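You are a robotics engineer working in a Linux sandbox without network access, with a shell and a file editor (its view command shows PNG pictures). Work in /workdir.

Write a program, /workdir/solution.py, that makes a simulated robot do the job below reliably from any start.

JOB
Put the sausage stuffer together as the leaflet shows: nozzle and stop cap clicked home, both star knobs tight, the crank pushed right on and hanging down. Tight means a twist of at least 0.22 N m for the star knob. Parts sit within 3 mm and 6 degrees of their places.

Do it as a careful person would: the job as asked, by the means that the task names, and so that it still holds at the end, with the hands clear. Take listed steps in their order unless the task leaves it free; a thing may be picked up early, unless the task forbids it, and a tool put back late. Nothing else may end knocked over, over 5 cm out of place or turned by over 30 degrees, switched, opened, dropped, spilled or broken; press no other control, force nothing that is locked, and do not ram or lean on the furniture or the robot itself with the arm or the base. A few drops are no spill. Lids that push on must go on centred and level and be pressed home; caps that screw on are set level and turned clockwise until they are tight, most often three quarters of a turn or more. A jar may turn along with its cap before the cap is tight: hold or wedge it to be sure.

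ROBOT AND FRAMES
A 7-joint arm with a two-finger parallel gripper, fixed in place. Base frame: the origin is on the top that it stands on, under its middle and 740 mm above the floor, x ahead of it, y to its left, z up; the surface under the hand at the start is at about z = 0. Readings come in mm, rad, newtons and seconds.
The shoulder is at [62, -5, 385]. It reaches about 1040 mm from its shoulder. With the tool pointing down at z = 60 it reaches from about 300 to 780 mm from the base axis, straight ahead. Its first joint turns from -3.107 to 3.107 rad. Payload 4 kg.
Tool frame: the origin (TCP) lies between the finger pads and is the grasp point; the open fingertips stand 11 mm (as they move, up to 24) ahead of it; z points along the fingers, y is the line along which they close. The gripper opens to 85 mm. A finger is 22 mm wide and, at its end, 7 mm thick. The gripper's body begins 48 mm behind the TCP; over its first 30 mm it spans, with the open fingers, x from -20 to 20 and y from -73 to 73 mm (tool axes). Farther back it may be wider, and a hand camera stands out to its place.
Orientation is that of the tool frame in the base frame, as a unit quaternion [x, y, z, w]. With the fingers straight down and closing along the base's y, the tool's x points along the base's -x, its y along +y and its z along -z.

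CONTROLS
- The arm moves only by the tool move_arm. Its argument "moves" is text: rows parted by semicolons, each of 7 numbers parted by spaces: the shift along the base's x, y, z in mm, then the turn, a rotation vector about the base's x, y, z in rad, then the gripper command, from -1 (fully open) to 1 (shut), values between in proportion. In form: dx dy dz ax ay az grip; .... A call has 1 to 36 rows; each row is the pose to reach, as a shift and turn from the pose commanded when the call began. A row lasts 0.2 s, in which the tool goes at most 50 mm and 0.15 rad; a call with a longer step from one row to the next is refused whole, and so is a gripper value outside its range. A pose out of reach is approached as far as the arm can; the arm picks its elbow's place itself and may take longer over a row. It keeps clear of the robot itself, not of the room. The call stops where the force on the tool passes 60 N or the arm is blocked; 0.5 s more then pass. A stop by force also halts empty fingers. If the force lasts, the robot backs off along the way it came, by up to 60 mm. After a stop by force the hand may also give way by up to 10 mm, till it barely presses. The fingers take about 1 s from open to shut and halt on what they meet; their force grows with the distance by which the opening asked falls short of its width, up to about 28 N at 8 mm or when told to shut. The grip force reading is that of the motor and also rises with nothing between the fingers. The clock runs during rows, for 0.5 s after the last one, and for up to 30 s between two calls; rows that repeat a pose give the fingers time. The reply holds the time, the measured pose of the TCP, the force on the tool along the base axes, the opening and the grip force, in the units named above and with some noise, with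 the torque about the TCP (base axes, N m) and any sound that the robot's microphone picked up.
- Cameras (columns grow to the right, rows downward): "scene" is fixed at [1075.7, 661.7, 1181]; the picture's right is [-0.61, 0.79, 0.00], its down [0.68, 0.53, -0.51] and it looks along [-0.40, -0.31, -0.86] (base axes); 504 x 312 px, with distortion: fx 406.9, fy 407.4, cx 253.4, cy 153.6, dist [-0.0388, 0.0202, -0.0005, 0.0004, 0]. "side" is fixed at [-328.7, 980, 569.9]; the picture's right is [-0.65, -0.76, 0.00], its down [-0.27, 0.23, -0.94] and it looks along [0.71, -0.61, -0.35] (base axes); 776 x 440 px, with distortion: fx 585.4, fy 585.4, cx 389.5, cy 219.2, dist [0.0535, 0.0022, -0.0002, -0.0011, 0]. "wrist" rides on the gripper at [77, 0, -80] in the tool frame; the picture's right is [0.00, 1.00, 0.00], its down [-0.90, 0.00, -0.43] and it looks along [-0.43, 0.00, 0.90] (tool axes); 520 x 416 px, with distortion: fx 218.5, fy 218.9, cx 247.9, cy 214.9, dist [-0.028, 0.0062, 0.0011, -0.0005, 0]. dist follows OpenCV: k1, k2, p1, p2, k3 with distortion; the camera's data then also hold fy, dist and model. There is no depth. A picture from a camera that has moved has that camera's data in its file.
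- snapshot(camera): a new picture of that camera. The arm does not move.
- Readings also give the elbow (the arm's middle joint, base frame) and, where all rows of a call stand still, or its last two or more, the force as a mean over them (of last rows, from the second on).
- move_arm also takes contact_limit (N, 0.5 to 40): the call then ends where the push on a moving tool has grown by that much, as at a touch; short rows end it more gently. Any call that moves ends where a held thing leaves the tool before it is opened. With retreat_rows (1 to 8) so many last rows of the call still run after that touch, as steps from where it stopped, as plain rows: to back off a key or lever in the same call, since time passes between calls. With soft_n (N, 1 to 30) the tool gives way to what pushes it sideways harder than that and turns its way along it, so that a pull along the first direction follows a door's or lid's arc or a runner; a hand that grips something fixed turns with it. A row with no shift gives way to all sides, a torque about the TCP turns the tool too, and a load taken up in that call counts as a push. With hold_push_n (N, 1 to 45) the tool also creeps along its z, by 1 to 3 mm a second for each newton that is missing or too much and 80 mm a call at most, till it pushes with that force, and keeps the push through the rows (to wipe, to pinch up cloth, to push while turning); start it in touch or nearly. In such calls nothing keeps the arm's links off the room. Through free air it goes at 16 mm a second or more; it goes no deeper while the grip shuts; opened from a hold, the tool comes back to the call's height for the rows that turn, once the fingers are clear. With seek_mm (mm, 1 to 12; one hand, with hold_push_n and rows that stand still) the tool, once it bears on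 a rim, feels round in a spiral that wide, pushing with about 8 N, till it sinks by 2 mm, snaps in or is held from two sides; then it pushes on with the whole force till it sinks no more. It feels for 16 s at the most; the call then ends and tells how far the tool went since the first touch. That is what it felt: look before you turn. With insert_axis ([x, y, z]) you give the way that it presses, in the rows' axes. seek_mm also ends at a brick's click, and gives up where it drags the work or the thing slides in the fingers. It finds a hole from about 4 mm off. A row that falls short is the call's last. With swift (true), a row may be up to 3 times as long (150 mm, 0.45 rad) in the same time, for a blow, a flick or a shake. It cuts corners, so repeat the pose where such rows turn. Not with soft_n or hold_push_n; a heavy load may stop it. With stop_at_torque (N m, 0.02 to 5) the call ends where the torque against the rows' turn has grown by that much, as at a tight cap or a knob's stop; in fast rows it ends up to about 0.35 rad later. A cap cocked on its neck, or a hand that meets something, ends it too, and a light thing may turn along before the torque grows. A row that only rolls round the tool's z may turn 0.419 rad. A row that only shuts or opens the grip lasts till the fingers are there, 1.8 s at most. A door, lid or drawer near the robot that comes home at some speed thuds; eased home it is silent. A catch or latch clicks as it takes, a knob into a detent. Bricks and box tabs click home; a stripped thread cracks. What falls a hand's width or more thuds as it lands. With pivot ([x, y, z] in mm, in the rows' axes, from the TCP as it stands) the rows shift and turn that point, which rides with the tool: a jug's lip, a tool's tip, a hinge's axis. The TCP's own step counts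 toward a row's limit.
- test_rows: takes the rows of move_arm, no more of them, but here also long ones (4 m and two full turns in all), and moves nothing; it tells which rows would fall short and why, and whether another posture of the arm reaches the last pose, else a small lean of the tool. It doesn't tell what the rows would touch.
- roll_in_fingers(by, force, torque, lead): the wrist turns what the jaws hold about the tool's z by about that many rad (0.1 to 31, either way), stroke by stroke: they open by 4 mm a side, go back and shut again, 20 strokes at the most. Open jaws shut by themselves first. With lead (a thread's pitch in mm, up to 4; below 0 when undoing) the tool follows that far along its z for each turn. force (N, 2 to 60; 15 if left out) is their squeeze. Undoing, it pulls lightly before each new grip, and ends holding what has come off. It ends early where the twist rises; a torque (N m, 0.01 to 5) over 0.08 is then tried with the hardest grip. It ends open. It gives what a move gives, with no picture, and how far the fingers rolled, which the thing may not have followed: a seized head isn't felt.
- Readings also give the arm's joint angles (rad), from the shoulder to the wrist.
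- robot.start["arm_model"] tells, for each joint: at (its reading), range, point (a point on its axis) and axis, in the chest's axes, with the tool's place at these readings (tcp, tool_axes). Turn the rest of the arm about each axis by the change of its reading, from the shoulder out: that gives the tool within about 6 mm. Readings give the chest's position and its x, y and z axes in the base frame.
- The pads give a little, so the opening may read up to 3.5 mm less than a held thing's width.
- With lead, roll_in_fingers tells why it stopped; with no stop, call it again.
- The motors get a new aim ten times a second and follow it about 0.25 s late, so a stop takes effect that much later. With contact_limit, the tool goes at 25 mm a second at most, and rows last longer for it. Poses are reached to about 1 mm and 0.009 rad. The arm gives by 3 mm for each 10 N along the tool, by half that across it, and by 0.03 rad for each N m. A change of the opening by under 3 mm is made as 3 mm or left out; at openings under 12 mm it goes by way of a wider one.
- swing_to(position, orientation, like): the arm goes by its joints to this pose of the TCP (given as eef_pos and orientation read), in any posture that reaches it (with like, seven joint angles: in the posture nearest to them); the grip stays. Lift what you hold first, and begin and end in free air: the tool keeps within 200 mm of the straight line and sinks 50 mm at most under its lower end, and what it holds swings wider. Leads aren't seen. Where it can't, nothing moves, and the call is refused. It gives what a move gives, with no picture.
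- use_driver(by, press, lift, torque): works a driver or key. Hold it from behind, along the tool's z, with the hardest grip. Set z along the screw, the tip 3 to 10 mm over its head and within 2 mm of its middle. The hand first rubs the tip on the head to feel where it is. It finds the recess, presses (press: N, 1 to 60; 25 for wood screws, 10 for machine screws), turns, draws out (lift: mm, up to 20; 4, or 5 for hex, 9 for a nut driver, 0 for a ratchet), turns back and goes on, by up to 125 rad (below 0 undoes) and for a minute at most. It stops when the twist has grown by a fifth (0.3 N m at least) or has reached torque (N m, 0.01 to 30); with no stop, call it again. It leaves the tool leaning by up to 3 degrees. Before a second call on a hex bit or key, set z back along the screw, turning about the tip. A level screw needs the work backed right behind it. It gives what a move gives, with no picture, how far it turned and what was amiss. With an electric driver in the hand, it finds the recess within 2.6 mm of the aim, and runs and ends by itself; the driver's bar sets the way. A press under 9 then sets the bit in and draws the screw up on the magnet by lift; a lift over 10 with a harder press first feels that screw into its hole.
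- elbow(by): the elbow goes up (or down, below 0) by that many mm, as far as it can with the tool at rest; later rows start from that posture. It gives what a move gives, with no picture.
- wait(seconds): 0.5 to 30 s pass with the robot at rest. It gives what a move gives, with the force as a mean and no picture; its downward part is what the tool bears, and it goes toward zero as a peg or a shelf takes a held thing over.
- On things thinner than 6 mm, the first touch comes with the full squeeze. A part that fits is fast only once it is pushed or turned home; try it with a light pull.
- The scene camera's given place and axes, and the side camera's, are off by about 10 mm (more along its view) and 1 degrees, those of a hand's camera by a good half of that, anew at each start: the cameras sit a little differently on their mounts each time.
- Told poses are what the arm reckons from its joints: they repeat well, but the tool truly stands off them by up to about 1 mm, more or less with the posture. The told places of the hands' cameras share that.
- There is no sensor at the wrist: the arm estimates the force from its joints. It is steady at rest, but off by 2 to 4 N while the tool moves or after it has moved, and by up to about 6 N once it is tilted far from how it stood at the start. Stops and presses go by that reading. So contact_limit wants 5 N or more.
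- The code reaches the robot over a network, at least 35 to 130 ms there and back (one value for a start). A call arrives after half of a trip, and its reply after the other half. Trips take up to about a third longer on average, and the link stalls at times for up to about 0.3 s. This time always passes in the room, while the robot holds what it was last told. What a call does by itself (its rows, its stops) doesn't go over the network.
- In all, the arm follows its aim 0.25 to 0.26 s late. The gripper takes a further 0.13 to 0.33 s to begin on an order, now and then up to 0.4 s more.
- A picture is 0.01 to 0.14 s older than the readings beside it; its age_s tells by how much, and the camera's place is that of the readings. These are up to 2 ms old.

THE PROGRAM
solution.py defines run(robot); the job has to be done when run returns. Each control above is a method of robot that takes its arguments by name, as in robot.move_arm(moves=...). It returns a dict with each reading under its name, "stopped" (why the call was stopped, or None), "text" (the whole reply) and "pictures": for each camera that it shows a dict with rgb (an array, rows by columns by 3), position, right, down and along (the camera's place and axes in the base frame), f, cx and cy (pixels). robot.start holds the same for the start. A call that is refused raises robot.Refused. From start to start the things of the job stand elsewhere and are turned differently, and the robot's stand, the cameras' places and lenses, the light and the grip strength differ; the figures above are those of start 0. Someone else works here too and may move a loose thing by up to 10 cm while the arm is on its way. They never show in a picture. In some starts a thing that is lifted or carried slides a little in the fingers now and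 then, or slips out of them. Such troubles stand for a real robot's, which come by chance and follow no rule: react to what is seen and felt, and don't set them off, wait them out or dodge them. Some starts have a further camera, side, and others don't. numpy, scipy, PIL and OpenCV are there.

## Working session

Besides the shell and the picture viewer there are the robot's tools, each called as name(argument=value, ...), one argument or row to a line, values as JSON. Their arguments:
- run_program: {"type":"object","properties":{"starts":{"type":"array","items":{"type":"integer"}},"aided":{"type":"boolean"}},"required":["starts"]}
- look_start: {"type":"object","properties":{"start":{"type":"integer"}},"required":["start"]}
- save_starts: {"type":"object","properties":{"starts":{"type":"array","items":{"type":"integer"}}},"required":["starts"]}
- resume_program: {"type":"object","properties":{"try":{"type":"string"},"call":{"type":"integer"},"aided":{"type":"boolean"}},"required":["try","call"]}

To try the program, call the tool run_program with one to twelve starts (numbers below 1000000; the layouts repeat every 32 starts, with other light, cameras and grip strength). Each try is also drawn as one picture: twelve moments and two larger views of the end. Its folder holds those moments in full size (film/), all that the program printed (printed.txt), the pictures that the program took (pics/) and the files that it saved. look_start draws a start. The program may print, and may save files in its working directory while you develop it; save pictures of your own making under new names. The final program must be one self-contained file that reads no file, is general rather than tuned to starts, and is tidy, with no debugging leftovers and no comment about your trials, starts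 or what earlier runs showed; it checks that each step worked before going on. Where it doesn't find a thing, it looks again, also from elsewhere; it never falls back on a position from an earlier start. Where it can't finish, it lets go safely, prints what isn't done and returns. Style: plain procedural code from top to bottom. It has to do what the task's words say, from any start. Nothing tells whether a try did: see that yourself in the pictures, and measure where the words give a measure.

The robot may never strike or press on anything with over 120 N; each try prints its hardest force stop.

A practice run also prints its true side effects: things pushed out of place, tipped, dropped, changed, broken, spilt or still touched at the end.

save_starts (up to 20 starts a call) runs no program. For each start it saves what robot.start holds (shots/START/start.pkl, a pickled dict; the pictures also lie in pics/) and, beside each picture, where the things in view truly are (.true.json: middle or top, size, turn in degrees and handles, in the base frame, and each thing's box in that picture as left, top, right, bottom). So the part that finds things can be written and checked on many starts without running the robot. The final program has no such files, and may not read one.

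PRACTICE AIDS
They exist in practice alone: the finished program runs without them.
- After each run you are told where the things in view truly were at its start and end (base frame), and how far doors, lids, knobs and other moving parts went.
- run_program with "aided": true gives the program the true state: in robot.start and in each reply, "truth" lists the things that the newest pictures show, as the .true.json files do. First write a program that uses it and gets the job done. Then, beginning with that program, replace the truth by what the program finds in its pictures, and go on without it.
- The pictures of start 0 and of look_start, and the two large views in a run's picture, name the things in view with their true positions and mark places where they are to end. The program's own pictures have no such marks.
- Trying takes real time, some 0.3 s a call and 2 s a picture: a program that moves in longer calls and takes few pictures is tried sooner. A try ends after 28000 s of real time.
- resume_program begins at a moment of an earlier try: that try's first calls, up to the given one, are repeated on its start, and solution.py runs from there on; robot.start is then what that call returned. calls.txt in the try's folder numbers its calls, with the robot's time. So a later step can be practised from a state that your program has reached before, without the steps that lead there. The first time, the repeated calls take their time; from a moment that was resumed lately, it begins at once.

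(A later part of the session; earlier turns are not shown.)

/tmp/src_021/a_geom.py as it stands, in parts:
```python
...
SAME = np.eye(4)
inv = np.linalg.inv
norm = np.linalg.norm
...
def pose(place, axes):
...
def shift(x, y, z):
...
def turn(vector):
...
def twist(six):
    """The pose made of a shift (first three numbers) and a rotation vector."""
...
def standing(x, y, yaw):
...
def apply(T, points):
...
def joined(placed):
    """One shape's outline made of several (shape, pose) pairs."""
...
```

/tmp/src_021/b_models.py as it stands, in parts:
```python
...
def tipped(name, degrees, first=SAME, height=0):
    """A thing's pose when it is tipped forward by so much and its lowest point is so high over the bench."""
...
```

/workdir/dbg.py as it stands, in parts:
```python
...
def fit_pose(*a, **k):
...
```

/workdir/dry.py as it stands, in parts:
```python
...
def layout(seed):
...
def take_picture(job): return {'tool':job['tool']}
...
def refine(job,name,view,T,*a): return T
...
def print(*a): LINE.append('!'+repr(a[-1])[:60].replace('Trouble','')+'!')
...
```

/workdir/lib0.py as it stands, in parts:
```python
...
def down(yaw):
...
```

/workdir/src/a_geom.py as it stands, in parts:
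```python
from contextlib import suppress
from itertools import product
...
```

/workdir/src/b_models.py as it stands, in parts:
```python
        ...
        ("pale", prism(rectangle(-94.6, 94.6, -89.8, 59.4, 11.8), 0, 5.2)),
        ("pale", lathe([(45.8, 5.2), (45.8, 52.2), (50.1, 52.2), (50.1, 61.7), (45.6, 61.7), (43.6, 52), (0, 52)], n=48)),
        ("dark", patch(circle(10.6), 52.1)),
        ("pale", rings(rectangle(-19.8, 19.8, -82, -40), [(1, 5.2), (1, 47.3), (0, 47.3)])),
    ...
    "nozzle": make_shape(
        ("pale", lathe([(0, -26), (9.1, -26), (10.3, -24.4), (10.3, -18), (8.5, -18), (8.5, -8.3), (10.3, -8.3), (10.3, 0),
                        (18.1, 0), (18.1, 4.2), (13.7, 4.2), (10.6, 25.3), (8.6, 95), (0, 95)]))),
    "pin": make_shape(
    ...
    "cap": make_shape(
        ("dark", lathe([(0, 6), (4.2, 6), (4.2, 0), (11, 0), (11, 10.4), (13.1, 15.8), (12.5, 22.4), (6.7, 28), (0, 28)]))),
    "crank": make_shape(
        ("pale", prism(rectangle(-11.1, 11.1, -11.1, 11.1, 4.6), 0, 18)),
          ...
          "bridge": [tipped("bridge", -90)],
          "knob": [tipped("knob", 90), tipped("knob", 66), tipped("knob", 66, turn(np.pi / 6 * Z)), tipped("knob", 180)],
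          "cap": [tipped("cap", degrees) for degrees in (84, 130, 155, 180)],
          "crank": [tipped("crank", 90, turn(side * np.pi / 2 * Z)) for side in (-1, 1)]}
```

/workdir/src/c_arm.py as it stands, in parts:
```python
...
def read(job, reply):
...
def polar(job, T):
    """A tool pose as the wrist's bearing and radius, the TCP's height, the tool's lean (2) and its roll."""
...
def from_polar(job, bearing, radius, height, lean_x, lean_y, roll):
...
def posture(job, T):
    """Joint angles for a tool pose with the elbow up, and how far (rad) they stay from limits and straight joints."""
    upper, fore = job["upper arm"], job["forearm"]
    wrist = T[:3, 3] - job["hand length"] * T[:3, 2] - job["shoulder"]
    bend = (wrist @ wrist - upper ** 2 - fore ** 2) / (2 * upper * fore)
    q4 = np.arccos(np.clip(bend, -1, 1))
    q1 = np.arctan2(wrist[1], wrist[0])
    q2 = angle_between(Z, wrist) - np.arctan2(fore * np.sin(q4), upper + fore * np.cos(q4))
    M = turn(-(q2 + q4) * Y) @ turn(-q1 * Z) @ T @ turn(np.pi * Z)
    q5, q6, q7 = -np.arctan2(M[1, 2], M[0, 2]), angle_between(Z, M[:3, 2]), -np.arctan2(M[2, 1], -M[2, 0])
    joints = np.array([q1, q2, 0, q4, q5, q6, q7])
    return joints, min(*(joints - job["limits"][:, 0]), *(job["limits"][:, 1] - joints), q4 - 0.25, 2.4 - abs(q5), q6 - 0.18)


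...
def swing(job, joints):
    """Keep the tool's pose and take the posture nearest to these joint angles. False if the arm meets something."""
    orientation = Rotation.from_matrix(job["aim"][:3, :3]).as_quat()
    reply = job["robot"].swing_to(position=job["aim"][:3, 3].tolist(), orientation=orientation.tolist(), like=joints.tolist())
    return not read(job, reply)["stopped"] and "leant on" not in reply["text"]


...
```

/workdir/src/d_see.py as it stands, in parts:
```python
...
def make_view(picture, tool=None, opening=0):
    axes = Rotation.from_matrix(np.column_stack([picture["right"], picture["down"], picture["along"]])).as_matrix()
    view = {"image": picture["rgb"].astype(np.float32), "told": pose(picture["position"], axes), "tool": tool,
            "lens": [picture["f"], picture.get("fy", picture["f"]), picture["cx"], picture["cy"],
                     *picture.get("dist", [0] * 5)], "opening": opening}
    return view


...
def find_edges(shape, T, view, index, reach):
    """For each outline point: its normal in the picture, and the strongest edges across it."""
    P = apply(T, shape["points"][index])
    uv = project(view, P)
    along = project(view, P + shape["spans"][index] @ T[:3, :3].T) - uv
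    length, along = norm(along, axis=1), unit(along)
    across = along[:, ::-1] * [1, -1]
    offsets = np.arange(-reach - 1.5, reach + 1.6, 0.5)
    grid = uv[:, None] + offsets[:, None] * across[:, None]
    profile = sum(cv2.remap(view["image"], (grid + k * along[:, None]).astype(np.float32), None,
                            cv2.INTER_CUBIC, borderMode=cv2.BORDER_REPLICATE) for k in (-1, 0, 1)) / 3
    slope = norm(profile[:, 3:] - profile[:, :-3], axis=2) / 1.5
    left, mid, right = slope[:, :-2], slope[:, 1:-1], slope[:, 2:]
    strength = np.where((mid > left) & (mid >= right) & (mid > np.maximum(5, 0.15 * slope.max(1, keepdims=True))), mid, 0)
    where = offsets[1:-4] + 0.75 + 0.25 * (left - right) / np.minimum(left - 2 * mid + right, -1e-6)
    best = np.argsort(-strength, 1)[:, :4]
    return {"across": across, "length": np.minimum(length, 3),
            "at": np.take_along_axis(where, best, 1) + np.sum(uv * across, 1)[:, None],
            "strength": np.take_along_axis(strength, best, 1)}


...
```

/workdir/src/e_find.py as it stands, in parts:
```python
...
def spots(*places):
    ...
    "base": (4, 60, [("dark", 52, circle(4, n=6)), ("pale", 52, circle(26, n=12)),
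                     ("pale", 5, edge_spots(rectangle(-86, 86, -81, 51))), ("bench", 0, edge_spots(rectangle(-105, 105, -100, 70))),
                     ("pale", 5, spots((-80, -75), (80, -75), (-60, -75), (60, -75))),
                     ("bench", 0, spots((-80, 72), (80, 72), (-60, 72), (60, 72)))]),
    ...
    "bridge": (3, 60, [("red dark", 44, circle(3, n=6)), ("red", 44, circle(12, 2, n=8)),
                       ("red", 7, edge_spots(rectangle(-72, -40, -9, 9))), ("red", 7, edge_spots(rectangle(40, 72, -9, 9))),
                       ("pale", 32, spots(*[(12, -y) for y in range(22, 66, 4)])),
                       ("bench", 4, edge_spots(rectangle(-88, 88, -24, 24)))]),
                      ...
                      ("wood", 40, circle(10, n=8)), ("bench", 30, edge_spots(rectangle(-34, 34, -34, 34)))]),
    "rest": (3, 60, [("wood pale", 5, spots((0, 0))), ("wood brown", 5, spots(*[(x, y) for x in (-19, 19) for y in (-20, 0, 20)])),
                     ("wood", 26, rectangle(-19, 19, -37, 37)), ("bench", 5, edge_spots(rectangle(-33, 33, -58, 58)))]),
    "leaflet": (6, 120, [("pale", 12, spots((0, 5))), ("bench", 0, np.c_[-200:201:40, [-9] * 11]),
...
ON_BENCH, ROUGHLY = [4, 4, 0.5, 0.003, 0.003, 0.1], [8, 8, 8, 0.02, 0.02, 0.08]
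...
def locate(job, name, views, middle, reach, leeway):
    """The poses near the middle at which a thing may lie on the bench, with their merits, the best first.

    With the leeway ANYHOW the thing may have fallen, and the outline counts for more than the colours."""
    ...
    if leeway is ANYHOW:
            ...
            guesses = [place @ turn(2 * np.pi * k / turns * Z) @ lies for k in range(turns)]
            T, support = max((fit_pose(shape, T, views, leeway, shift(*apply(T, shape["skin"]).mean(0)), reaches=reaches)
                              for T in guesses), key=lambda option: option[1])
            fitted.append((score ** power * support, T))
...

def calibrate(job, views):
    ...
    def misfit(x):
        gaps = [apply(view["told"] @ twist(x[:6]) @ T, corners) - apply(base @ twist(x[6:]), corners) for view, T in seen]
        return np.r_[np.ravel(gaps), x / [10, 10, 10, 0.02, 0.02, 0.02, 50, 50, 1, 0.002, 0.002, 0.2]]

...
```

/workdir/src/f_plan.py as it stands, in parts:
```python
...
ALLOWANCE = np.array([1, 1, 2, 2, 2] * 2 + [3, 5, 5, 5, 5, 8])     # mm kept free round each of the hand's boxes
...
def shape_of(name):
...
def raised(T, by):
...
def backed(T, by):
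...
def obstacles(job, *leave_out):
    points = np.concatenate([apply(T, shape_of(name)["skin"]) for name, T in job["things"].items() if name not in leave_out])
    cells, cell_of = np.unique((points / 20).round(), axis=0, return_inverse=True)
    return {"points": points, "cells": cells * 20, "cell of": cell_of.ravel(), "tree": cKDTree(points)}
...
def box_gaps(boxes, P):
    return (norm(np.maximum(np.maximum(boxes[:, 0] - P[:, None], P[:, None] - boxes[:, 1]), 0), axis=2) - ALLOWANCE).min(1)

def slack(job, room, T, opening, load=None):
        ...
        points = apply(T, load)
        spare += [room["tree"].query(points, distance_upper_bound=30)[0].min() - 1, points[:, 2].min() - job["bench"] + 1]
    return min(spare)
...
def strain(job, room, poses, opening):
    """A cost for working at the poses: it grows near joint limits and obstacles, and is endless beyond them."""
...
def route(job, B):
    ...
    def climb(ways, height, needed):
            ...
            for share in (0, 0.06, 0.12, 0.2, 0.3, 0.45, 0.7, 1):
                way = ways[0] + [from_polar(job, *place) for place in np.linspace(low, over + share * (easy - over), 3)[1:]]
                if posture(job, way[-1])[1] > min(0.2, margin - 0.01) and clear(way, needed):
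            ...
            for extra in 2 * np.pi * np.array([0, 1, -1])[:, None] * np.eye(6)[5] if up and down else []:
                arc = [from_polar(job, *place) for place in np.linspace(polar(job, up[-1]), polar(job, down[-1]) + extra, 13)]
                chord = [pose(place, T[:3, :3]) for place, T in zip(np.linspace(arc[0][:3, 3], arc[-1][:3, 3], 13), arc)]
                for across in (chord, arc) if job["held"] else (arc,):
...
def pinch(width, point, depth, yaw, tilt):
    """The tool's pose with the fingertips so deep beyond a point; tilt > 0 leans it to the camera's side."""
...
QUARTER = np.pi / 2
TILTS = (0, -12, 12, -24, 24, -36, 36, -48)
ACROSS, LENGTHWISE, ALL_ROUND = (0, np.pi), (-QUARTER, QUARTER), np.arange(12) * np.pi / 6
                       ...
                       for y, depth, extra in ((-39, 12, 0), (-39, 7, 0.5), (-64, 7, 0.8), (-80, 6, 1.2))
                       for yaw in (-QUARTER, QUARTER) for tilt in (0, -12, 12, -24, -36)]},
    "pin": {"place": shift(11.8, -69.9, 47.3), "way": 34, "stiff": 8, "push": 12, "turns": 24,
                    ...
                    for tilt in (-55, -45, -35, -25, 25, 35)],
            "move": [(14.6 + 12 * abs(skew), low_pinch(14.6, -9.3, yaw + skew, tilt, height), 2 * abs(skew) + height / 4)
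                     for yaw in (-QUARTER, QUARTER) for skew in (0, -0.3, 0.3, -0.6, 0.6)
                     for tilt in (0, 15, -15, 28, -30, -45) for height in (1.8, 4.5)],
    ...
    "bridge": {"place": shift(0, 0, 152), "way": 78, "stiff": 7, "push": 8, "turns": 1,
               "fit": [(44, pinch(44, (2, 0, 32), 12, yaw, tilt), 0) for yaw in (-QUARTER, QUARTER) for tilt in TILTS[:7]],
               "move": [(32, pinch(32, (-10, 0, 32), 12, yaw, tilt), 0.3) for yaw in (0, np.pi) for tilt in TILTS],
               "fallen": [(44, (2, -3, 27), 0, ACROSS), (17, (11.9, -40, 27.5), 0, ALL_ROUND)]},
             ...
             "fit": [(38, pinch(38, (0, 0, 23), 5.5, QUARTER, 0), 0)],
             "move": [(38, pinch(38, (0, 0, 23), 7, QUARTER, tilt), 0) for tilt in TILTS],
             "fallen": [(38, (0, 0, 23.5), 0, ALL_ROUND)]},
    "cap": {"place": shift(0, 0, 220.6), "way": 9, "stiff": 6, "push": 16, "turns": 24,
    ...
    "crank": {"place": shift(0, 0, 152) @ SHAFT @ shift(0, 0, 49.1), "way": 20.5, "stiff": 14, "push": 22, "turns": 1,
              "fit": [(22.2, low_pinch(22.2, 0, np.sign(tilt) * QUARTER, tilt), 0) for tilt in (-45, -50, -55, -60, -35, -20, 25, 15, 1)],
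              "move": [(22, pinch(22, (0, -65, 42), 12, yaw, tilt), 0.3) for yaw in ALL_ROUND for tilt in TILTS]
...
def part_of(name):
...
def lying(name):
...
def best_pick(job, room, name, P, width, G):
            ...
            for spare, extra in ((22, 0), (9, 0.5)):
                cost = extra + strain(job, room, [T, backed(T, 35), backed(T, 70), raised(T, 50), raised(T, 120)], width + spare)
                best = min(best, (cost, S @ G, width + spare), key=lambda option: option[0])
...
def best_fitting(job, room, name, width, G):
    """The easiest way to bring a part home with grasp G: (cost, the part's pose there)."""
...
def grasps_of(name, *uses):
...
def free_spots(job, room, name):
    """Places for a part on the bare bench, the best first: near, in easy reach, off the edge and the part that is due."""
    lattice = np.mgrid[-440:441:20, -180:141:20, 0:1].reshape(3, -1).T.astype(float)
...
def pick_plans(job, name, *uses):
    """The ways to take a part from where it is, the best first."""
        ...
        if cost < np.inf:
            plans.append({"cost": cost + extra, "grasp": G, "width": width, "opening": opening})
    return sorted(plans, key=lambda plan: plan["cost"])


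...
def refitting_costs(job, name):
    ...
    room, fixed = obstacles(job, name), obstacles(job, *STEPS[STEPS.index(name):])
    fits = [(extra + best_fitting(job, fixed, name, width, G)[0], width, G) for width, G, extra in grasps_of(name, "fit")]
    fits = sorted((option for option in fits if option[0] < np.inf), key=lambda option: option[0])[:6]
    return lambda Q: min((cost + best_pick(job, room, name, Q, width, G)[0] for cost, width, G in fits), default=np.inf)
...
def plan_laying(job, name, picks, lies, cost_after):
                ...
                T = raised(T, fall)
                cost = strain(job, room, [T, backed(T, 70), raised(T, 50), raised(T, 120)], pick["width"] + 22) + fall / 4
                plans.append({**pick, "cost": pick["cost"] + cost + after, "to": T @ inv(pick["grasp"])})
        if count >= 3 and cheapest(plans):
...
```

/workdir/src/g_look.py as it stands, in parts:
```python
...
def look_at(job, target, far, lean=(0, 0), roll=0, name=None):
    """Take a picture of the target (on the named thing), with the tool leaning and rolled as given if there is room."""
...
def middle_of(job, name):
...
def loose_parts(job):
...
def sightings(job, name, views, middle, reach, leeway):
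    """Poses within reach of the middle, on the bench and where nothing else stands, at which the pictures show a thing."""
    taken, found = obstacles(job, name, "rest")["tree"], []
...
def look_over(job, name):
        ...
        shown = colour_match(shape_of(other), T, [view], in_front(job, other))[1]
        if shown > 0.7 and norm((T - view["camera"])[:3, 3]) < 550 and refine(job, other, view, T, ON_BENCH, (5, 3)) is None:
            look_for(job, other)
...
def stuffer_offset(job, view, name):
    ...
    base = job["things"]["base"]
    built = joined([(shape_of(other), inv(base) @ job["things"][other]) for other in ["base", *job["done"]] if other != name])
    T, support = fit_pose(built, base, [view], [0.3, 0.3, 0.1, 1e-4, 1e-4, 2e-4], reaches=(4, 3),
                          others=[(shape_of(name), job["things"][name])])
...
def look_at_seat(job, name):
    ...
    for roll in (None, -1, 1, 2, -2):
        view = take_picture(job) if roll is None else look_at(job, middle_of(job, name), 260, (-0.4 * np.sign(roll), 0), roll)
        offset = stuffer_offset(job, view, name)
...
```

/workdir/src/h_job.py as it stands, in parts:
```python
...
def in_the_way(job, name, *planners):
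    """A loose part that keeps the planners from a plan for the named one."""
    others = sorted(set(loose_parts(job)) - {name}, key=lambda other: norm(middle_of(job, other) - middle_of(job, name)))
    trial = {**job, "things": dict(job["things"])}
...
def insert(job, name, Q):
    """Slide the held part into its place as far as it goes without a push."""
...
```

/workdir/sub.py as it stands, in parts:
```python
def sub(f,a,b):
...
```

```bash
cd /workdir && cat > /tmp/e2.py <<'E'
import sys; sys.path.insert(0,'/workdir')
from sub import *
sub('a','from contextlib import suppress','''"""Puts the sausage stuffer together.

The hand's camera is calibrated on the stuffer's base, and every part is found by its colours and outline. Then,
in the leaflet's order, each part is taken (and first laid down afresh if no grasp suits both ends), measured in
the fingers, fitted by feel and checked in a picture. A part that was moved or has slipped is sought again.
"""
from contextlib import suppress''')
sub('b','''(45.6, 61.7), (43.6, 52), (0, 52)], n=48)),''','''(45.6, 61.7), (43.6, 52), (0, 52)],
                       n=48)),''')
sub('b','''(10.3, -8.3), (10.3, 0),
                        (18.1, 0),''','''(10.3, -8.3),
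                        (10.3, 0), (18.1, 0),''')
sub('b','''(12.5, 22.4), (6.7, 28), (0, 28)]))),''','''(12.5, 22.4),
                        (6.7, 28), (0, 28)]))),''')
sub('b','''[tipped("knob", 90), tipped("knob", 66), tipped("knob", 66, turn(np.pi / 6 * Z)), tipped("knob", 180)],''','''[tipped("knob", 90), tipped("knob", 66), tipped("knob", 66, turn(np.pi / 6 * Z)),
                   tipped("knob", 180)],''')
sub('c','''    return joints, min(*(joints - job["limits"][:, 0]), *(job["limits"][:, 1] - joints), q4 - 0.25, 2.4 - abs(q5), q6 - 0.18)''','''    low, high = job["limits"].T
    return joints, min(*(joints - low), *(high - joints), q4 - 0.25, 2.4 - abs(q5), q6 - 0.18)''')
sub('c','''    orientation = Rotation.from_matrix(job["aim"][:3, :3]).as_quat()
    reply = job["robot"].swing_to(position=job["aim"][:3, 3].tolist(), orientation=orientation.tolist(), like=joints.tolist())''','''    position, orientation = job["aim"][:3, 3], Rotation.from_matrix(job["aim"][:3, :3]).as_quat()
    reply = job["robot"].swing_to(position=position.tolist(), orientation=orientation.tolist(), like=joints.tolist())''')
sub('d','''    strength = np.where((mid > left) & (mid >= right) & (mid > np.maximum(5, 0.15 * slope.max(1, keepdims=True))), mid, 0)''','''    faint = np.maximum(5, 0.15 * slope.max(1, keepdims=True))
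    strength = np.where((mid > left) & (mid >= right) & (mid > faint), mid, 0)''')
sub('d','''    view = {"image": picture["rgb"]''','''    return {"image": picture["rgb"]''')
sub('d','''"opening": opening}
    return view
''','''"opening": opening}
''')
sub('e','''(-86, 86, -81, 51))), ("bench", 0,''','''(-86, 86, -81, 51))),
                     ("bench", 0,''')
sub('e','''(-72, -40, -9, 9))), ("red", 7,''','''(-72, -40, -9, 9))),
                       ("red", 7,''')
sub('e','''    "rest": (3, 60, [("wood pale", 5, spots((0, 0))), ("wood brown",''','''    "rest": (3, 60, [("wood pale", 5, spots((0, 0))),
                     ("wood brown",''')
sub('e','''            T, support = max((fit_pose(shape, T, views, leeway, shift(*apply(T, shape["skin"]).mean(0)), reaches=reaches)
                              for T in guesses), key=lambda option: option[1])''','''            fits = [fit_pose(shape, T, views, leeway, shift(*apply(T, shape["skin"]).mean(0)), reaches=reaches)
                    for T in guesses]
            T, support = max(fits, key=lambda option: option[1])''')
sub('e','''        gaps = [apply(view["told"] @ twist(x[:6]) @ T, corners) - apply(base @ twist(x[6:]), corners) for view, T in seen]''','''        gaps = [apply(view["told"] @ twist(x[:6]) @ T, corners) - apply(base @ twist(x[6:]), corners)
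                for view, T in seen]''')
sub('f','''    points = np.concatenate([apply(T, shape_of(name)["skin"]) for name, T in job["things"].items() if name not in leave_out])''','''    points = np.concatenate([apply(T, shape_of(name)["skin"]) for name, T in job["things"].items()
                             if name not in leave_out])''')
sub('f','''    return (norm(np.maximum(np.maximum(boxes[:, 0] - P[:, None], P[:, None] - boxes[:, 1]), 0), axis=2) - ALLOWANCE).min(1)''','''    outside = np.maximum(np.maximum(boxes[:, 0] - P[:, None], P[:, None] - boxes[:, 1]), 0)
    return (norm(outside, axis=2) - ALLOWANCE).min(1)''')
sub('f','''        spare += [room["tree"].query(points, distance_upper_bound=30)[0].min() - 1, points[:, 2].min() - job["bench"] + 1]''','''        spare.append(room["tree"].query(points, distance_upper_bound=30)[0].min() - 1)
        spare.append(points[:, 2].min() - job["bench"] + 1)''')
sub('f','''                way = ways[0] + [from_polar(job, *place) for place in np.linspace(low, over + share * (easy - over), 3)[1:]]''','''                places = np.linspace(low, over + share * (easy - over), 3)[1:]
                way = ways[0] + [from_polar(job, *place) for place in places]''')
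sub('f','''                arc = [from_polar(job, *place) for place in np.linspace(polar(job, up[-1]), polar(job, down[-1]) + extra, 13)]
                chord = [pose(place, T[:3, :3]) for place, T in zip(np.linspace(arc[0][:3, 3], arc[-1][:3, 3], 13), arc)]''','''                places = np.linspace(polar(job, up[-1]), polar(job, down[-1]) + extra, 13)
                arc = [from_polar(job, *place) for place in places]
                line = np.linspace(arc[0][:3, 3], arc[-1][:3, 3], 13)
                chord = [pose(place, T[:3, :3]) for place, T in zip(line, arc)]''')
sub('f','''tilt, height), 2 * abs(skew) + height / 4)''','''tilt, height),
                      2 * abs(skew) + height / 4)''')
sub('f','''"fit": [(44, pinch(44, (2, 0, 32), 12, yaw, tilt), 0) for yaw in (-QUARTER, QUARTER) for tilt in TILTS[:7]],''','''"fit": [(44, pinch(44, (2, 0, 32), 12, yaw, tilt), 0) for yaw in LENGTHWISE for tilt in TILTS[:7]],''')
sub('f','''QUARTER, tilt), 0) for tilt in (-45, -50''','''QUARTER, tilt), 0)
                      for tilt in (-45, -50''')
sub('f','''                cost = extra + strain(job, room, [T, backed(T, 35), backed(T, 70), raised(T, 50), raised(T, 120)], width + spare)''','''                poses = [T, backed(T, 35), backed(T, 70), raised(T, 50), raised(T, 120)]
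                cost = extra + strain(job, room, poses, width + spare)''')
sub('f','''the best first: near, in easy reach, off the edge and the part that is due."""''','''the best first: near, in easy reach, off the edge and the next part."""''')
sub('f','''    fits = [(extra + best_fitting(job, fixed, name, width, G)[0], width, G) for width, G, extra in grasps_of(name, "fit")]''','''    fits = [(extra + best_fitting(job, fixed, name, width, G)[0], width, G)
            for width, G, extra in grasps_of(name, "fit")]''')
sub('f','''                cost = strain(job, room, [T, backed(T, 70), raised(T, 50), raised(T, 120)], pick["width"] + 22) + fall / 4
                plans.append({**pick, "cost": pick["cost"] + cost + after, "to"''','''                cost = strain(job, room, [T, backed(T, 70), raised(T, 50), raised(T, 120)], pick["width"] + 22)
                plans.append({**pick, "cost": pick["cost"] + cost + fall / 4 + after, "to"''')
sub('g','''"""Poses within reach of the middle, on the bench and where nothing else stands, at which the pictures show a thing."""''','''"""Poses near the middle, on the bench and where nothing else stands, at which the pictures show a thing."""''')
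sub('g','''        if shown > 0.7 and norm((T - view["camera"])[:3, 3]) < 550 and refine(job, other, view, T, ON_BENCH, (5, 3)) is None:''','''        near = norm((T - view["camera"])[:3, 3]) < 550
        if shown > 0.7 and near and refine(job, other, view, T, ON_BENCH, (5, 3)) is None:''')
sub('g','''    built = joined([(shape_of(other), inv(base) @ job["things"][other]) for other in ["base", *job["done"]] if other != name])''','''    built = joined([(shape_of(other), inv(base) @ job["things"][other]) for other in ["base", *job["done"]]
                    if other != name])''')
sub('g','''        view = take_picture(job) if roll is None else look_at(job, middle_of(job, name), 260, (-0.4 * np.sign(roll), 0), roll)''','''        if roll is None:
            view = take_picture(job)
        else:
            view = look_at(job, middle_of(job, name), 260, (-0.4 * np.sign(roll), 0), roll)''')
sub('h','''    others = sorted(set(loose_parts(job)) - {name}, key=lambda other: norm(middle_of(job, other) - middle_of(job, name)))''','''    middle = middle_of(job, name)
    others = sorted(set(loose_parts(job)) - {name}, key=lambda other: norm(middle_of(job, other) - middle))''')
E
python3 /tmp/e2.py && sed -i 's/for yaw in (-QUARTER, QUARTER)/for yaw in LENGTHWISE/g; s/for yaw in (0, np.pi)/for yaw in ACROSS/' src/f_plan.py && awk 'length>120{print FILENAME":"FNR": "length}' src/*.py; python3 build.py final; export OMP_NUM_THREADS=1; timeout 500 python3 dry.py 2 101 1002 | cut -c1-300
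```

```text
2 ok noz24 pin35 bar14 pis0 bri0 kno0 (kno12>0) kno0 cap12 cra45 noz19 29s
101 ok (kno12>0) noz0 (pin28>90) pin35 bar7 pis12 (bri12>0) bri0 kno0 (kno24>0) kno0 cap12 (cra24>0) cra60 noz19 52s
1002 ok (cra20>90) noz0 (pin0>90) pin45 (bar47>88) (bar45>0) bar7 (pis45>0) pis0 (bri45>0) bri12 (kno45>90) (kno35>0) kno0 (kno35>90) (kno55>0) kno0 (cap20>84) (cap35>0) cap12 (cra45>0) cra60 noz19 192s
```

```bash
cd /workdir && python3 build.py final && rm -rf /tmp/src_023 && cp -r src /tmp/src_023 && cp solution.py /tmp/solution_023.py && grep -c "truth\|pickle\|open(" solution.py
```

```text
0
```

run_program(
  starts=[16,17,18,19,20,21,22,23,24,25,26,27],
  aided=false,
)

```text
start 16: the program ran to its end; ended at 1903 s after 972 calls; force stops 0; side effects: none; picture: runs/023_start16/film.png
truly, at the start (base frame, mm): locking pin middle [356.0, -95.0, 8.0], turned -104.0 degrees; stuffer barrel middle [599.0, -162.0, 50.0], turned 138.0 degrees; stuffer piston middle [382.0, -355.0, 89.0], turned -5.0 degrees; gearbox bridge middle [857.0, -178.0, 22.0], turned 100.0 degrees; stuffer crank middle [763.0, -386.0, 29.0], turned 169.0 degrees; stuffer nozzle middle [619.0, -349.0, 26.0], turned 77.0 degrees; star knob middle [512.0, -338.0, 15.0], turned 162.0 degrees; star knob middle [588.0, -273.0, 15.0], turned -153.0 degrees; round stop cap middle [193.0, -296.0, 14.0], turned -48.0 degrees; pin block middle [250.0, -370.0, 20.0], turned 0.0 degrees
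truly, at the end (base frame, mm): locking pin middle [432.0, -289.0, 41.0], turned 138.0 degrees; stuffer barrel middle [420.0, -219.0, 102.0], turned 153.0 degrees; stuffer piston middle [420.0, -220.0, 141.0], turned 9.0 degrees; gearbox bridge middle [420.0, -247.0, 174.0], turned 0.0 degrees; stuffer crank middle [432.0, -298.0, 147.0], turned 0.0 degrees; stuffer nozzle middle [420.0, -337.0, 27.0], turned 171.0 degrees; star knob middle [354.0, -220.0, 175.0], turned 134.0 degrees; star knob middle [486.0, -220.0, 175.0], turned -136.0 degrees; round stop cap middle [420.0, -220.0, 234.0], turned -33.0 degrees; nozzle rest middle [616.0, -348.0, 13.0], turned -13.0 degrees; pin block middle [250.0, -370.0, 20.0], turned 0.0 degrees
Trouble: the fingers did not close on the barrel
Trouble: the crank slipped
Trouble: no clear way for the hand

start 17: the program ran to its end; ended at 1799 s after 896 calls; force stops 0; side effects: none; picture: runs/023_start17/film.png
truly, at the start (base frame, mm): locking pin middle [168.0, -317.0, 8.0], turned -31.0 degrees; stuffer barrel middle [251.0, -195.0, 50.0], turned -51.0 degrees; stuffer piston middle [23.0, -380.0, 89.0], turned 112.0 degrees; gearbox bridge middle [707.0, -181.0, 22.0], turned 160.0 degrees; stuffer crank middle [812.0, -376.0, 29.0], turned 30.0 degrees; stuffer nozzle middle [614.0, -380.0, 26.0], turned 78.0 degrees; star knob middle [558.0, -273.0, 15.0], turned 48.0 degrees; star knob middle [725.0, -395.0, 15.0], turned 75.0 degrees; round stop cap middle [276.0, -296.0, 14.0], turned -139.0 degrees; pin block middle [250.0, -370.0, 20.0], turned 0.0 degrees; leaflet middle [390.0, 15.0, 133.0], turned 3.0 degrees
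truly, at the end (base frame, mm): locking pin middle [431.0, -289.0, 41.0], turned 102.0 degrees; stuffer barrel middle [420.0, -220.0, 102.0], turned -67.0 degrees; stuffer piston middle [419.0, -220.0, 141.0], turned 180.0 degrees; gearbox bridge middle [419.0, -247.0, 174.0], turned 0.0 degrees; stuffer crank middle [431.0, -298.0, 147.0], turned 0.0 degrees; stuffer nozzle middle [420.0, -337.0, 27.0], turned 0.0 degrees; star knob middle [486.0, -220.0, 175.0], turned 76.0 degrees; star knob middle [354.0, -220.0, 175.0], turned 20.0 degrees; round stop cap middle [419.0, -220.0, 234.0], turned -109.0 degrees; leaflet middle [390.0, 15.0, 133.0], turned 3.0 degrees; pin block middle [250.0, -370.0, 20.0], turned 0.0 degrees; nozzle rest middle [609.0, -378.0, 13.0], turned -13.0 degrees
Trouble: the nozzle slipped
Trouble: the nozzle slipped
Trouble: the pin does not go in
Trouble: the pin slipped
Trouble: the crank slipped

start 18: the program ran to its end; ended at 1956 s after 983 calls; force stops 0; side effects: none; picture: runs/023_start18/film.png
truly, at the start (base frame, mm): locking pin middle [487.0, -380.0, 8.0], turned -155.0 degrees; stuffer barrel middle [620.0, -113.0, 50.0], turned 94.0 degrees; stuffer piston middle [201.0, -239.0, 89.0], turned 160.0 degrees; gearbox bridge middle [824.0, -142.0, 22.0], turned 162.0 degrees; stuffer crank middle [847.0, -272.0, 29.0], turned -27.0 degrees; stuffer nozzle middle [806.0, -371.0, 26.0], turned 91.0 degrees; star knob middle [600.0, -389.0, 15.0], turned 103.0 degrees; star knob middle [643.0, -322.0, 15.0], turned 14.0 degrees; round stop cap middle [415.0, -336.0, 14.0], turned 35.0 degrees; pin block middle [350.0, -370.0, 20.0], turned 0.0 degrees
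truly, at the end (base frame, mm): locking pin middle [531.0, -290.0, 41.0], turned 138.0 degrees; stuffer barrel middle [520.0, -220.0, 102.0], turned 78.0 degrees; stuffer piston middle [520.0, -220.0, 141.0], turned -170.0 degrees; gearbox bridge middle [519.0, -248.0, 174.0], turned 0.0 degrees; stuffer crank middle [532.0, -299.0, 147.0], turned 0.0 degrees; stuffer nozzle middle [520.0, -337.0, 27.0], turned -1.0 degrees; star knob middle [454.0, -220.0, 175.0], turned 22.0 degrees; star knob middle [586.0, -220.0, 175.0], turned 154.0 degrees; round stop cap middle [520.0, -220.0, 234.0], turned -25.0 degrees; pin block middle [353.0, -373.0, 20.0], turned 0.0 degrees
Trouble: the pin slipped
Trouble: the knob 1 slipped
Trouble: the knob 1 slipped
Trouble: the crank slipped

start 19: the program ran to its end; ended at 1352 s after 624 calls; force stops 0; side effects: none; picture: runs/023_start19/film.png
truly, at the start (base frame, mm): locking pin middle [306.0, -408.0, 8.0], turned 113.0 degrees; stuffer barrel middle [120.0, -220.0, 50.0], turned -40.0 degrees; stuffer piston middle [-5.0, -322.0, 89.0], turned 89.0 degrees; gearbox bridge middle [533.0, -157.0, 22.0], turned -69.0 degrees; stuffer crank middle [804.0, -242.0, 29.0], turned 96.0 degrees; stuffer nozzle middle [493.0, -414.0, 26.0], turned 85.0 degrees; star knob middle [546.0, -290.0, 15.0], turned 94.0 degrees; star knob middle [649.0, -297.0, 15.0], turned 122.0 degrees; round stop cap middle [122.0, -402.0, 14.0], turned -133.0 degrees; leaflet middle [407.0, 101.0, 133.0], turned -2.0 degrees
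truly, at the end (base frame, mm): locking pin middle [382.0, -289.0, 41.0], turned -20.0 degrees; stuffer barrel middle [369.0, -220.0, 102.0], turned -41.0 degrees; stuffer piston middle [370.0, -220.0, 141.0], turned 166.0 degrees; gearbox bridge middle [369.0, -247.0, 174.0], turned 0.0 degrees; stuffer crank middle [382.0, -298.0, 147.0], turned 0.0 degrees; stuffer nozzle middle [370.0, -337.0, 27.0], turned 3.0 degrees; star knob middle [436.0, -220.0, 175.0], turned 72.0 degrees; star knob middle [304.0, -220.0, 175.0], turned 57.0 degrees; round stop cap middle [370.0, -220.0, 234.0], turned -58.0 degrees; nozzle rest middle [490.0, -413.0, 13.0], turned -5.0 degrees; pin block middle [200.0, -370.0, 20.0], turned 0.0 degrees
Trouble: the fingers did not close on the pin

start 20: the program ran to its end; ended at 1096 s after 723 calls; force stops 0; side effects: none; picture: runs/023_start20/film.png
truly, at the start (base frame, mm): locking pin middle [232.0, -289.0, 8.0], turned 18.0 degrees; stuffer barrel middle [290.0, -159.0, 50.0], turned 145.0 degrees; stuffer piston middle [86.0, -240.0, 89.0], turned -165.0 degrees; gearbox bridge middle [972.0, -328.0, 22.0], turned 70.0 degrees; stuffer crank middle [834.0, -206.0, 29.0], turned 120.0 degrees; stuffer nozzle middle [659.0, -351.0, 26.0], turned 124.0 degrees; star knob middle [496.0, -148.0, 15.0], turned -177.0 degrees; star knob middle [633.0, -174.0, 15.0], turned 135.0 degrees; round stop cap middle [168.0, -332.0, 14.0], turned -5.0 degrees; leaflet middle [406.0, 72.0, 133.0], turned 12.0 degrees; pin block middle [300.0, -370.0, 20.0], turned 0.0 degrees; nozzle rest middle [657.0, -352.0, 13.0], turned 34.0 degrees
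truly, at the end (base frame, mm): locking pin middle [482.0, -290.0, 41.0], turned 151.0 degrees; stuffer barrel middle [470.0, -221.0, 102.0], turned 86.0 degrees; stuffer piston middle [469.0, -221.0, 141.0], turned -55.0 degrees; gearbox bridge middle [972.0, -328.0, 22.0], turned 70.0 degrees; stuffer crank middle [834.0, -206.0, 29.0], turned 120.0 degrees; stuffer nozzle middle [470.0, -337.0, 27.0], turned 0.0 degrees; star knob middle [496.0, -148.0, 15.0], turned -177.0 degrees; star knob middle [633.0, -174.0, 15.0], turned 135.0 degrees; round stop cap middle [168.0, -332.0, 14.0], turned -5.0 degrees; nozzle rest middle [656.0, -352.0, 13.0], turned 34.0 degrees; pin block middle [300.0, -370.0, 20.0], turned 0.0 degrees
Trouble: the nozzle slipped
Trouble: the bridge cannot be got at
Trouble: the bridge cannot be got at
Trouble: the bridge cannot be got at
Trouble: the bridge cannot be got at
Trouble: the bridge cannot be got at
Trouble: the bridge cannot be got at
Trouble: the bridge cannot be got at
Trouble: the bridge cannot be got at
Not done: fit bridge, fit knob 1, fit knob 2, tighten knob 2, tighten knob 1, fit cap, fit crank, make_sure nozzle

start 21: the program ran to its end; ended at 1391 s after 647 calls; force stops 0; side effects: none; picture: runs/023_start21/film.png
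truly, at the start (base frame, mm): locking pin middle [534.0, -27.0, 8.0], turned 61.0 degrees; stuffer barrel middle [249.0, -157.0, 50.0], turned 28.0 degrees; stuffer piston middle [18.0, -255.0, 89.0], turned 6.0 degrees; gearbox bridge middle [741.0, -127.0, 22.0], turned -81.0 degrees; stuffer crank middle [917.0, -193.0, 29.0], turned -20.0 degrees; stuffer nozzle middle [634.0, -284.0, 26.0], turned 83.0 degrees; star knob middle [557.0, -119.0, 15.0], turned -114.0 degrees; star knob middle [711.0, -355.0, 15.0], turned -104.0 degrees; round stop cap middle [100.0, -335.0, 14.0], turned 34.0 degrees; leaflet middle [457.0, 140.0, 133.0], turned -6.0 degrees; nozzle rest middle [630.0, -284.0, 13.0], turned -7.0 degrees
truly, at the end (base frame, mm): locking pin middle [431.0, -240.0, 41.0], turned 155.0 degrees; stuffer barrel middle [420.0, -170.0, 102.0], turned 12.0 degrees; stuffer piston middle [420.0, -170.0, 141.0], turned 99.0 degrees; gearbox bridge middle [419.0, -197.0, 174.0], turned 0.0 degrees; stuffer crank middle [432.0, -247.0, 147.0], turned 0.0 degrees; stuffer nozzle middle [420.0, -287.0, 27.0], turned 179.0 degrees; star knob middle [486.0, -170.0, 175.0], turned -44.0 degrees; star knob middle [354.0, -170.0, 175.0], turned 94.0 degrees; round stop cap middle [420.0, -170.0, 234.0], turned 94.0 degrees; nozzle rest middle [630.0, -284.0, 13.0], turned -7.0 degrees; pin block middle [250.0, -320.0, 20.0], turned 0.0 degrees
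Trouble: the piston slipped

start 22: the program ran to its end; ended at 1445 s after 674 calls; force stops 0; side effects: none; picture: runs/023_start22/film.png
truly, at the start (base frame, mm): locking pin middle [386.0, -42.0, 8.0], turned -7.0 degrees; stuffer barrel middle [283.0, -59.0, 50.0], turned 32.0 degrees; stuffer piston middle [276.0, -195.0, 89.0], turned 128.0 degrees; gearbox bridge middle [652.0, -108.0, 22.0], turned -134.0 degrees; stuffer crank middle [790.0, -192.0, 29.0], turned -1.0 degrees; stuffer nozzle middle [702.0, -356.0, 26.0], turned 61.0 degrees; star knob middle [518.0, -314.0, 15.0], turned -43.0 degrees; star knob middle [689.0, -265.0, 15.0], turned -69.0 degrees; round stop cap middle [381.0, -313.0, 14.0], turned -160.0 degrees; leaflet middle [400.0, 129.0, 133.0], turned -2.0 degrees
truly, at the end (base frame, mm): locking pin middle [482.0, -240.0, 41.0], turned 87.0 degrees; stuffer barrel middle [470.0, -170.0, 102.0], turned 92.0 degrees; stuffer piston middle [470.0, -170.0, 141.0], turned 140.0 degrees; gearbox bridge middle [469.0, -198.0, 174.0], turned 0.0 degrees; stuffer crank middle [481.0, -249.0, 147.0], turned 0.0 degrees; stuffer nozzle middle [470.0, -287.0, 27.0], turned 178.0 degrees; star knob middle [404.0, -170.0, 175.0], turned -41.0 degrees; star knob middle [536.0, -170.0, 175.0], turned 27.0 degrees; round stop cap middle [470.0, -170.0, 234.0], turned -145.0 degrees; pin block middle [300.0, -320.0, 20.0], turned 0.0 degrees

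start 23: the program ran to its end; ended at 1338 s after 607 calls; force stops 0; side effects: none; picture: runs/023_start23/film.png
truly, at the start (base frame, mm): locking pin middle [594.0, 392.0, 8.0], turned 63.0 degrees; stuffer barrel middle [704.0, 118.0, 50.0], turned 126.0 degrees; stuffer piston middle [798.0, 277.0, 89.0], turned 65.0 degrees; gearbox bridge middle [190.0, 53.0, 22.0], turned -83.0 degrees; stuffer crank middle [141.0, 213.0, 29.0], turned 161.0 degrees; stuffer nozzle middle [341.0, 404.0, 26.0], turned -110.0 degrees; star knob middle [394.0, 274.0, 15.0], turned -153.0 degrees; star knob middle [317.0, 260.0, 15.0], turned -148.0 degrees; round stop cap middle [699.0, 271.0, 14.0], turned -15.0 degrees; leaflet middle [623.0, -67.0, 133.0], turned 179.0 degrees
truly, at the end (base frame, mm): locking pin middle [519.0, 289.0, 41.0], turned 64.0 degrees; stuffer barrel middle [530.0, 220.0, 102.0], turned 141.0 degrees; stuffer piston middle [530.0, 220.0, 141.0], turned 6.0 degrees; gearbox bridge middle [531.0, 247.0, 174.0], turned 180.0 degrees; stuffer crank middle [518.0, 297.0, 147.0], turned 180.0 degrees; stuffer nozzle middle [530.0, 337.0, 27.0], turned -6.0 degrees; star knob middle [596.0, 220.0, 175.0], turned 37.0 degrees; star knob middle [464.0, 220.0, 175.0], turned 136.0 degrees; round stop cap middle [530.0, 220.0, 234.0], turned -15.0 degrees; pin block middle [700.0, 370.0, 20.0], turned 180.0 degrees

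start 24: the program ran to its end; ended at 1394 s after 613 calls; force stops 0; side effects: none; picture: runs/023_start24/film.png
truly, at the start (base frame, mm): locking pin middle [270.0, -235.0, 8.0], turned 71.0 degrees; stuffer barrel middle [412.0, -382.0, 50.0], turned -128.0 degrees; stuffer piston middle [94.0, -229.0, 89.0], turned -3.0 degrees; gearbox bridge middle [735.0, -92.0, 22.0], turned 47.0 degrees; stuffer crank middle [888.0, -331.0, 29.0], turned -7.0 degrees; stuffer nozzle middle [711.0, -347.0, 26.0], turned 71.0 degrees; star knob middle [522.0, -320.0, 15.0], turned 161.0 degrees; star knob middle [589.0, -152.0, 15.0], turned 83.0 degrees; round stop cap middle [146.0, -339.0, 14.0], turned 114.0 degrees; pin block middle [250.0, -370.0, 20.0], turned 0.0 degrees; nozzle rest middle [708.0, -346.0, 13.0], turned -20.0 degrees
truly, at the end (base frame, mm): locking pin middle [432.0, -290.0, 41.0], turned 135.0 degrees; stuffer barrel middle [420.0, -220.0, 102.0], turned -97.0 degrees; stuffer piston middle [420.0, -220.0, 141.0], turned 7.0 degrees; gearbox bridge middle [419.0, -247.0, 174.0], turned 0.0 degrees; stuffer crank middle [431.0, -298.0, 147.0], turned 0.0 degrees; stuffer nozzle middle [420.0, -337.0, 27.0], turned 177.0 degrees; star knob middle [354.0, -220.0, 175.0], turned 89.0 degrees; star knob middle [486.0, -220.0, 175.0], turned 93.0 degrees; round stop cap middle [420.0, -220.0, 234.0], turned 130.0 degrees; pin block middle [250.0, -370.0, 20.0], turned 0.0 degrees

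start 25: the program ran to its end; ended at 1543 s after 712 calls; force stops 0; side effects: none; picture: runs/023_start25/film.png
truly, at the start (base frame, mm): locking pin middle [646.0, -135.0, 8.0], turned -93.0 degrees; stuffer barrel middle [632.0, -385.0, 50.0], turned 10.0 degrees; stuffer piston middle [842.0, -448.0, 89.0], turned -74.0 degrees; gearbox bridge middle [302.0, -96.0, 22.0], turned -43.0 degrees; stuffer crank middle [381.0, 168.0, 29.0], turned -79.0 degrees; stuffer nozzle middle [498.0, 73.0, 26.0], turned -163.0 degrees; star knob middle [481.0, -116.0, 15.0], turned 177.0 degrees; star knob middle [424.0, -18.0, 15.0], turned 178.0 degrees; round stop cap middle [728.0, -165.0, 14.0], turned -171.0 degrees; leaflet middle [300.0, -388.0, 133.0], turned 137.0 degrees
truly, at the end (base frame, mm): locking pin middle [571.0, -162.0, 41.0], turned 21.0 degrees; stuffer barrel middle [531.0, -219.0, 102.0], turned 10.0 degrees; stuffer piston middle [531.0, -219.0, 141.0], turned 44.0 degrees; gearbox bridge middle [550.0, -200.0, 174.0], turned 135.0 degrees; stuffer crank middle [577.0, -156.0, 147.0], turned 135.0 degrees; stuffer nozzle middle [613.0, -137.0, 27.0], turned -47.0 degrees; star knob middle [577.0, -266.0, 175.0], turned -44.0 degrees; star knob middle [484.0, -172.0, 175.0], turned 121.0 degrees; round stop cap middle [531.0, -219.0, 234.0], turned -156.0 degrees; leaflet middle [300.0, -388.0, 133.0], turned 137.0 degrees; pin block middle [757.0, -233.0, 20.0], turned 135.0 degrees
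Trouble: no clear way for the hand
Trouble: the fingers did not close on the knob 1

start 26: the program ran to its end; ended at 1665 s after 819 calls; force stops 0; side effects: none; picture: runs/023_start26/film.png
truly, at the start (base frame, mm): locking pin middle [563.0, 122.0, 8.0], turned 71.0 degrees; stuffer barrel middle [699.0, 232.0, 50.0], turned 93.0 degrees; stuffer piston middle [884.0, 213.0, 89.0], turned -27.0 degrees; gearbox bridge middle [217.0, 119.0, 22.0], turned 10.0 degrees; stuffer crank middle [122.0, 322.0, 29.0], turned -93.0 degrees; stuffer nozzle middle [372.0, 336.0, 26.0], turned -96.0 degrees; star knob middle [445.0, 126.0, 15.0], turned 49.0 degrees; star knob middle [261.0, 240.0, 15.0], turned 11.0 degrees; round stop cap middle [624.0, 368.0, 14.0], turned -38.0 degrees; nozzle rest middle [376.0, 336.0, 13.0], turned 173.0 degrees
truly, at the end (base frame, mm): locking pin middle [518.0, 289.0, 41.0], turned 14.0 degrees; stuffer barrel middle [530.0, 220.0, 102.0], turned 103.0 degrees; stuffer piston middle [531.0, 220.0, 141.0], turned -43.0 degrees; gearbox bridge middle [531.0, 248.0, 174.0], turned -180.0 degrees; stuffer crank middle [518.0, 298.0, 147.0], turned -180.0 degrees; stuffer nozzle middle [530.0, 337.0, 27.0], turned 2.0 degrees; star knob middle [464.0, 220.0, 175.0], turned 109.0 degrees; star knob middle [596.0, 220.0, 175.0], turned -126.0 degrees; round stop cap middle [531.0, 220.0, 234.0], turned -37.0 degrees; pin block middle [700.0, 370.0, 20.0], turned 180.0 degrees; nozzle rest middle [376.0, 336.0, 13.0], turned 174.0 degrees
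Trouble: the barrel slipped
Trouble: the piston slipped
Trouble: the piston slipped

start 27: the program ran to its end; ended at 1765 s after 898 calls; force stops 0; side effects: none; picture: runs/023_start27/film.png
truly, at the start (base frame, mm): locking pin middle [353.0, -5.0, 8.0], turned -157.0 degrees; stuffer barrel middle [290.0, 108.0, 50.0], turned -12.0 degrees; stuffer piston middle [311.0, -147.0, 89.0], turned -81.0 degrees; gearbox bridge middle [596.0, 453.0, 22.0], turned -139.0 degrees; stuffer crank middle [817.0, 516.0, 29.0], turned 0.0 degrees; stuffer nozzle middle [757.0, 185.0, 26.0], turned 141.0 degrees; star knob middle [614.0, 286.0, 15.0], turned 67.0 degrees; star knob middle [801.0, 313.0, 15.0], turned 117.0 degrees; round stop cap middle [396.0, -187.0, 14.0], turned -129.0 degrees; pin block middle [474.0, -49.0, 20.0], turned 45.0 degrees
truly, at the end (base frame, mm): locking pin middle [545.0, 136.0, 41.0], turned -167.0 degrees; stuffer barrel middle [487.0, 176.0, 102.0], turned -57.0 degrees; stuffer piston middle [487.0, 176.0, 141.0], turned -18.0 degrees; gearbox bridge middle [506.0, 157.0, 174.0], turned 45.0 degrees; stuffer crank middle [551.0, 130.0, 147.0], turned 45.0 degrees; stuffer nozzle middle [570.0, 94.0, 27.0], turned -141.0 degrees; star knob middle [535.0, 224.0, 175.0], turned 87.0 degrees; star knob middle [441.0, 130.0, 175.0], turned 103.0 degrees; round stop cap middle [487.0, 176.0, 234.0], turned -39.0 degrees; pin block middle [474.0, -49.0, 20.0], turned 45.0 degrees
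Trouble: the crank slipped
```

```bash
cd /workdir
cat > /tmp/t21.py <<'E'
import sys; sys.argv=sys.argv[:1]+sys.argv[1:]
names=sys.argv[1:]
__name__='x'
exec(open('/workdir/dry.py').read())
job=layout(2); B=standing(470,-220,0)
job['things']={'base':B,'stand':SAME}; job['bench']=0
for name in names:
    out=[]
    for r in (820,860,880,900,920,940,960):
        ok=0; yaws=np.arange(12)*np.pi/6+.1 if part_of(name)['turns']==1 or name in('pin','nozzle') else [0]
        for yaw in yaws:
            lies=lying(name); mid=apply(lies,shape_of(name)['skin']); mid=(mid.min(0)+mid.max(0))/2*[1,1,0]
            job['things'][name]=standing(60+r*np.cos(.35),-r*np.sin(.35),yaw)@shift(*-mid)@lies
            ok+=bool(pick_plans(job,name,'fit','move'))
        out.append('%d:%d/%d'%(r,ok,len(yaws)))
    del job['things'][name]
    builtins.print(name,*out,flush=True)
builtins.print(job['upper arm'],job['forearm'],job['hand length'],job['shoulder'])
E
export OMP_NUM_THREADS=1; (python3 /tmp/t21.py bridge crank piston barrel > /tmp/d1.txt 2>&1 &); python3 /tmp/t21.py "knob 1" cap nozzle pin; sleep 3; cat /tmp/d1.txt
```

```text
knob 1 820:1/1 860:1/1 880:1/1 900:1/1 920:1/1 940:0/1 960:0/1
cap 820:1/1 860:1/1 880:1/1 900:1/1 920:1/1 940:0/1 960:0/1
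nozzle 820:12/12 860:12/12 880:12/12 900:12/12 920:10/12 940:5/12 960:3/12
pin 820:12/12 860:10/12 880:9/12 900:8/12 920:4/12 940:1/12 960:0/12
420.8241081497114 314.37811628674154 309.50016155084637 [ 59.9   0.  384.9]
bridge 820:12/12 860:8/12 880:8/12 900:5/12 920:2/12 940:1/12 960:0/12
crank 820:12/12 860:12/12 880:12/12 900:12/12 920:9/12 940:4/12 960:1/12
piston 820:1/1 860:1/1 880:1/1 900:1/1 920:1/1 940:1/1 960:0/1
barrel 820:1/1 860:1/1 880:0/1 900:0/1 920:0/1 940:0/1 960:0/1
420.8241081497114 314.37811628674154 309.50016155084637 [ 59.9   0.  384.9]
```

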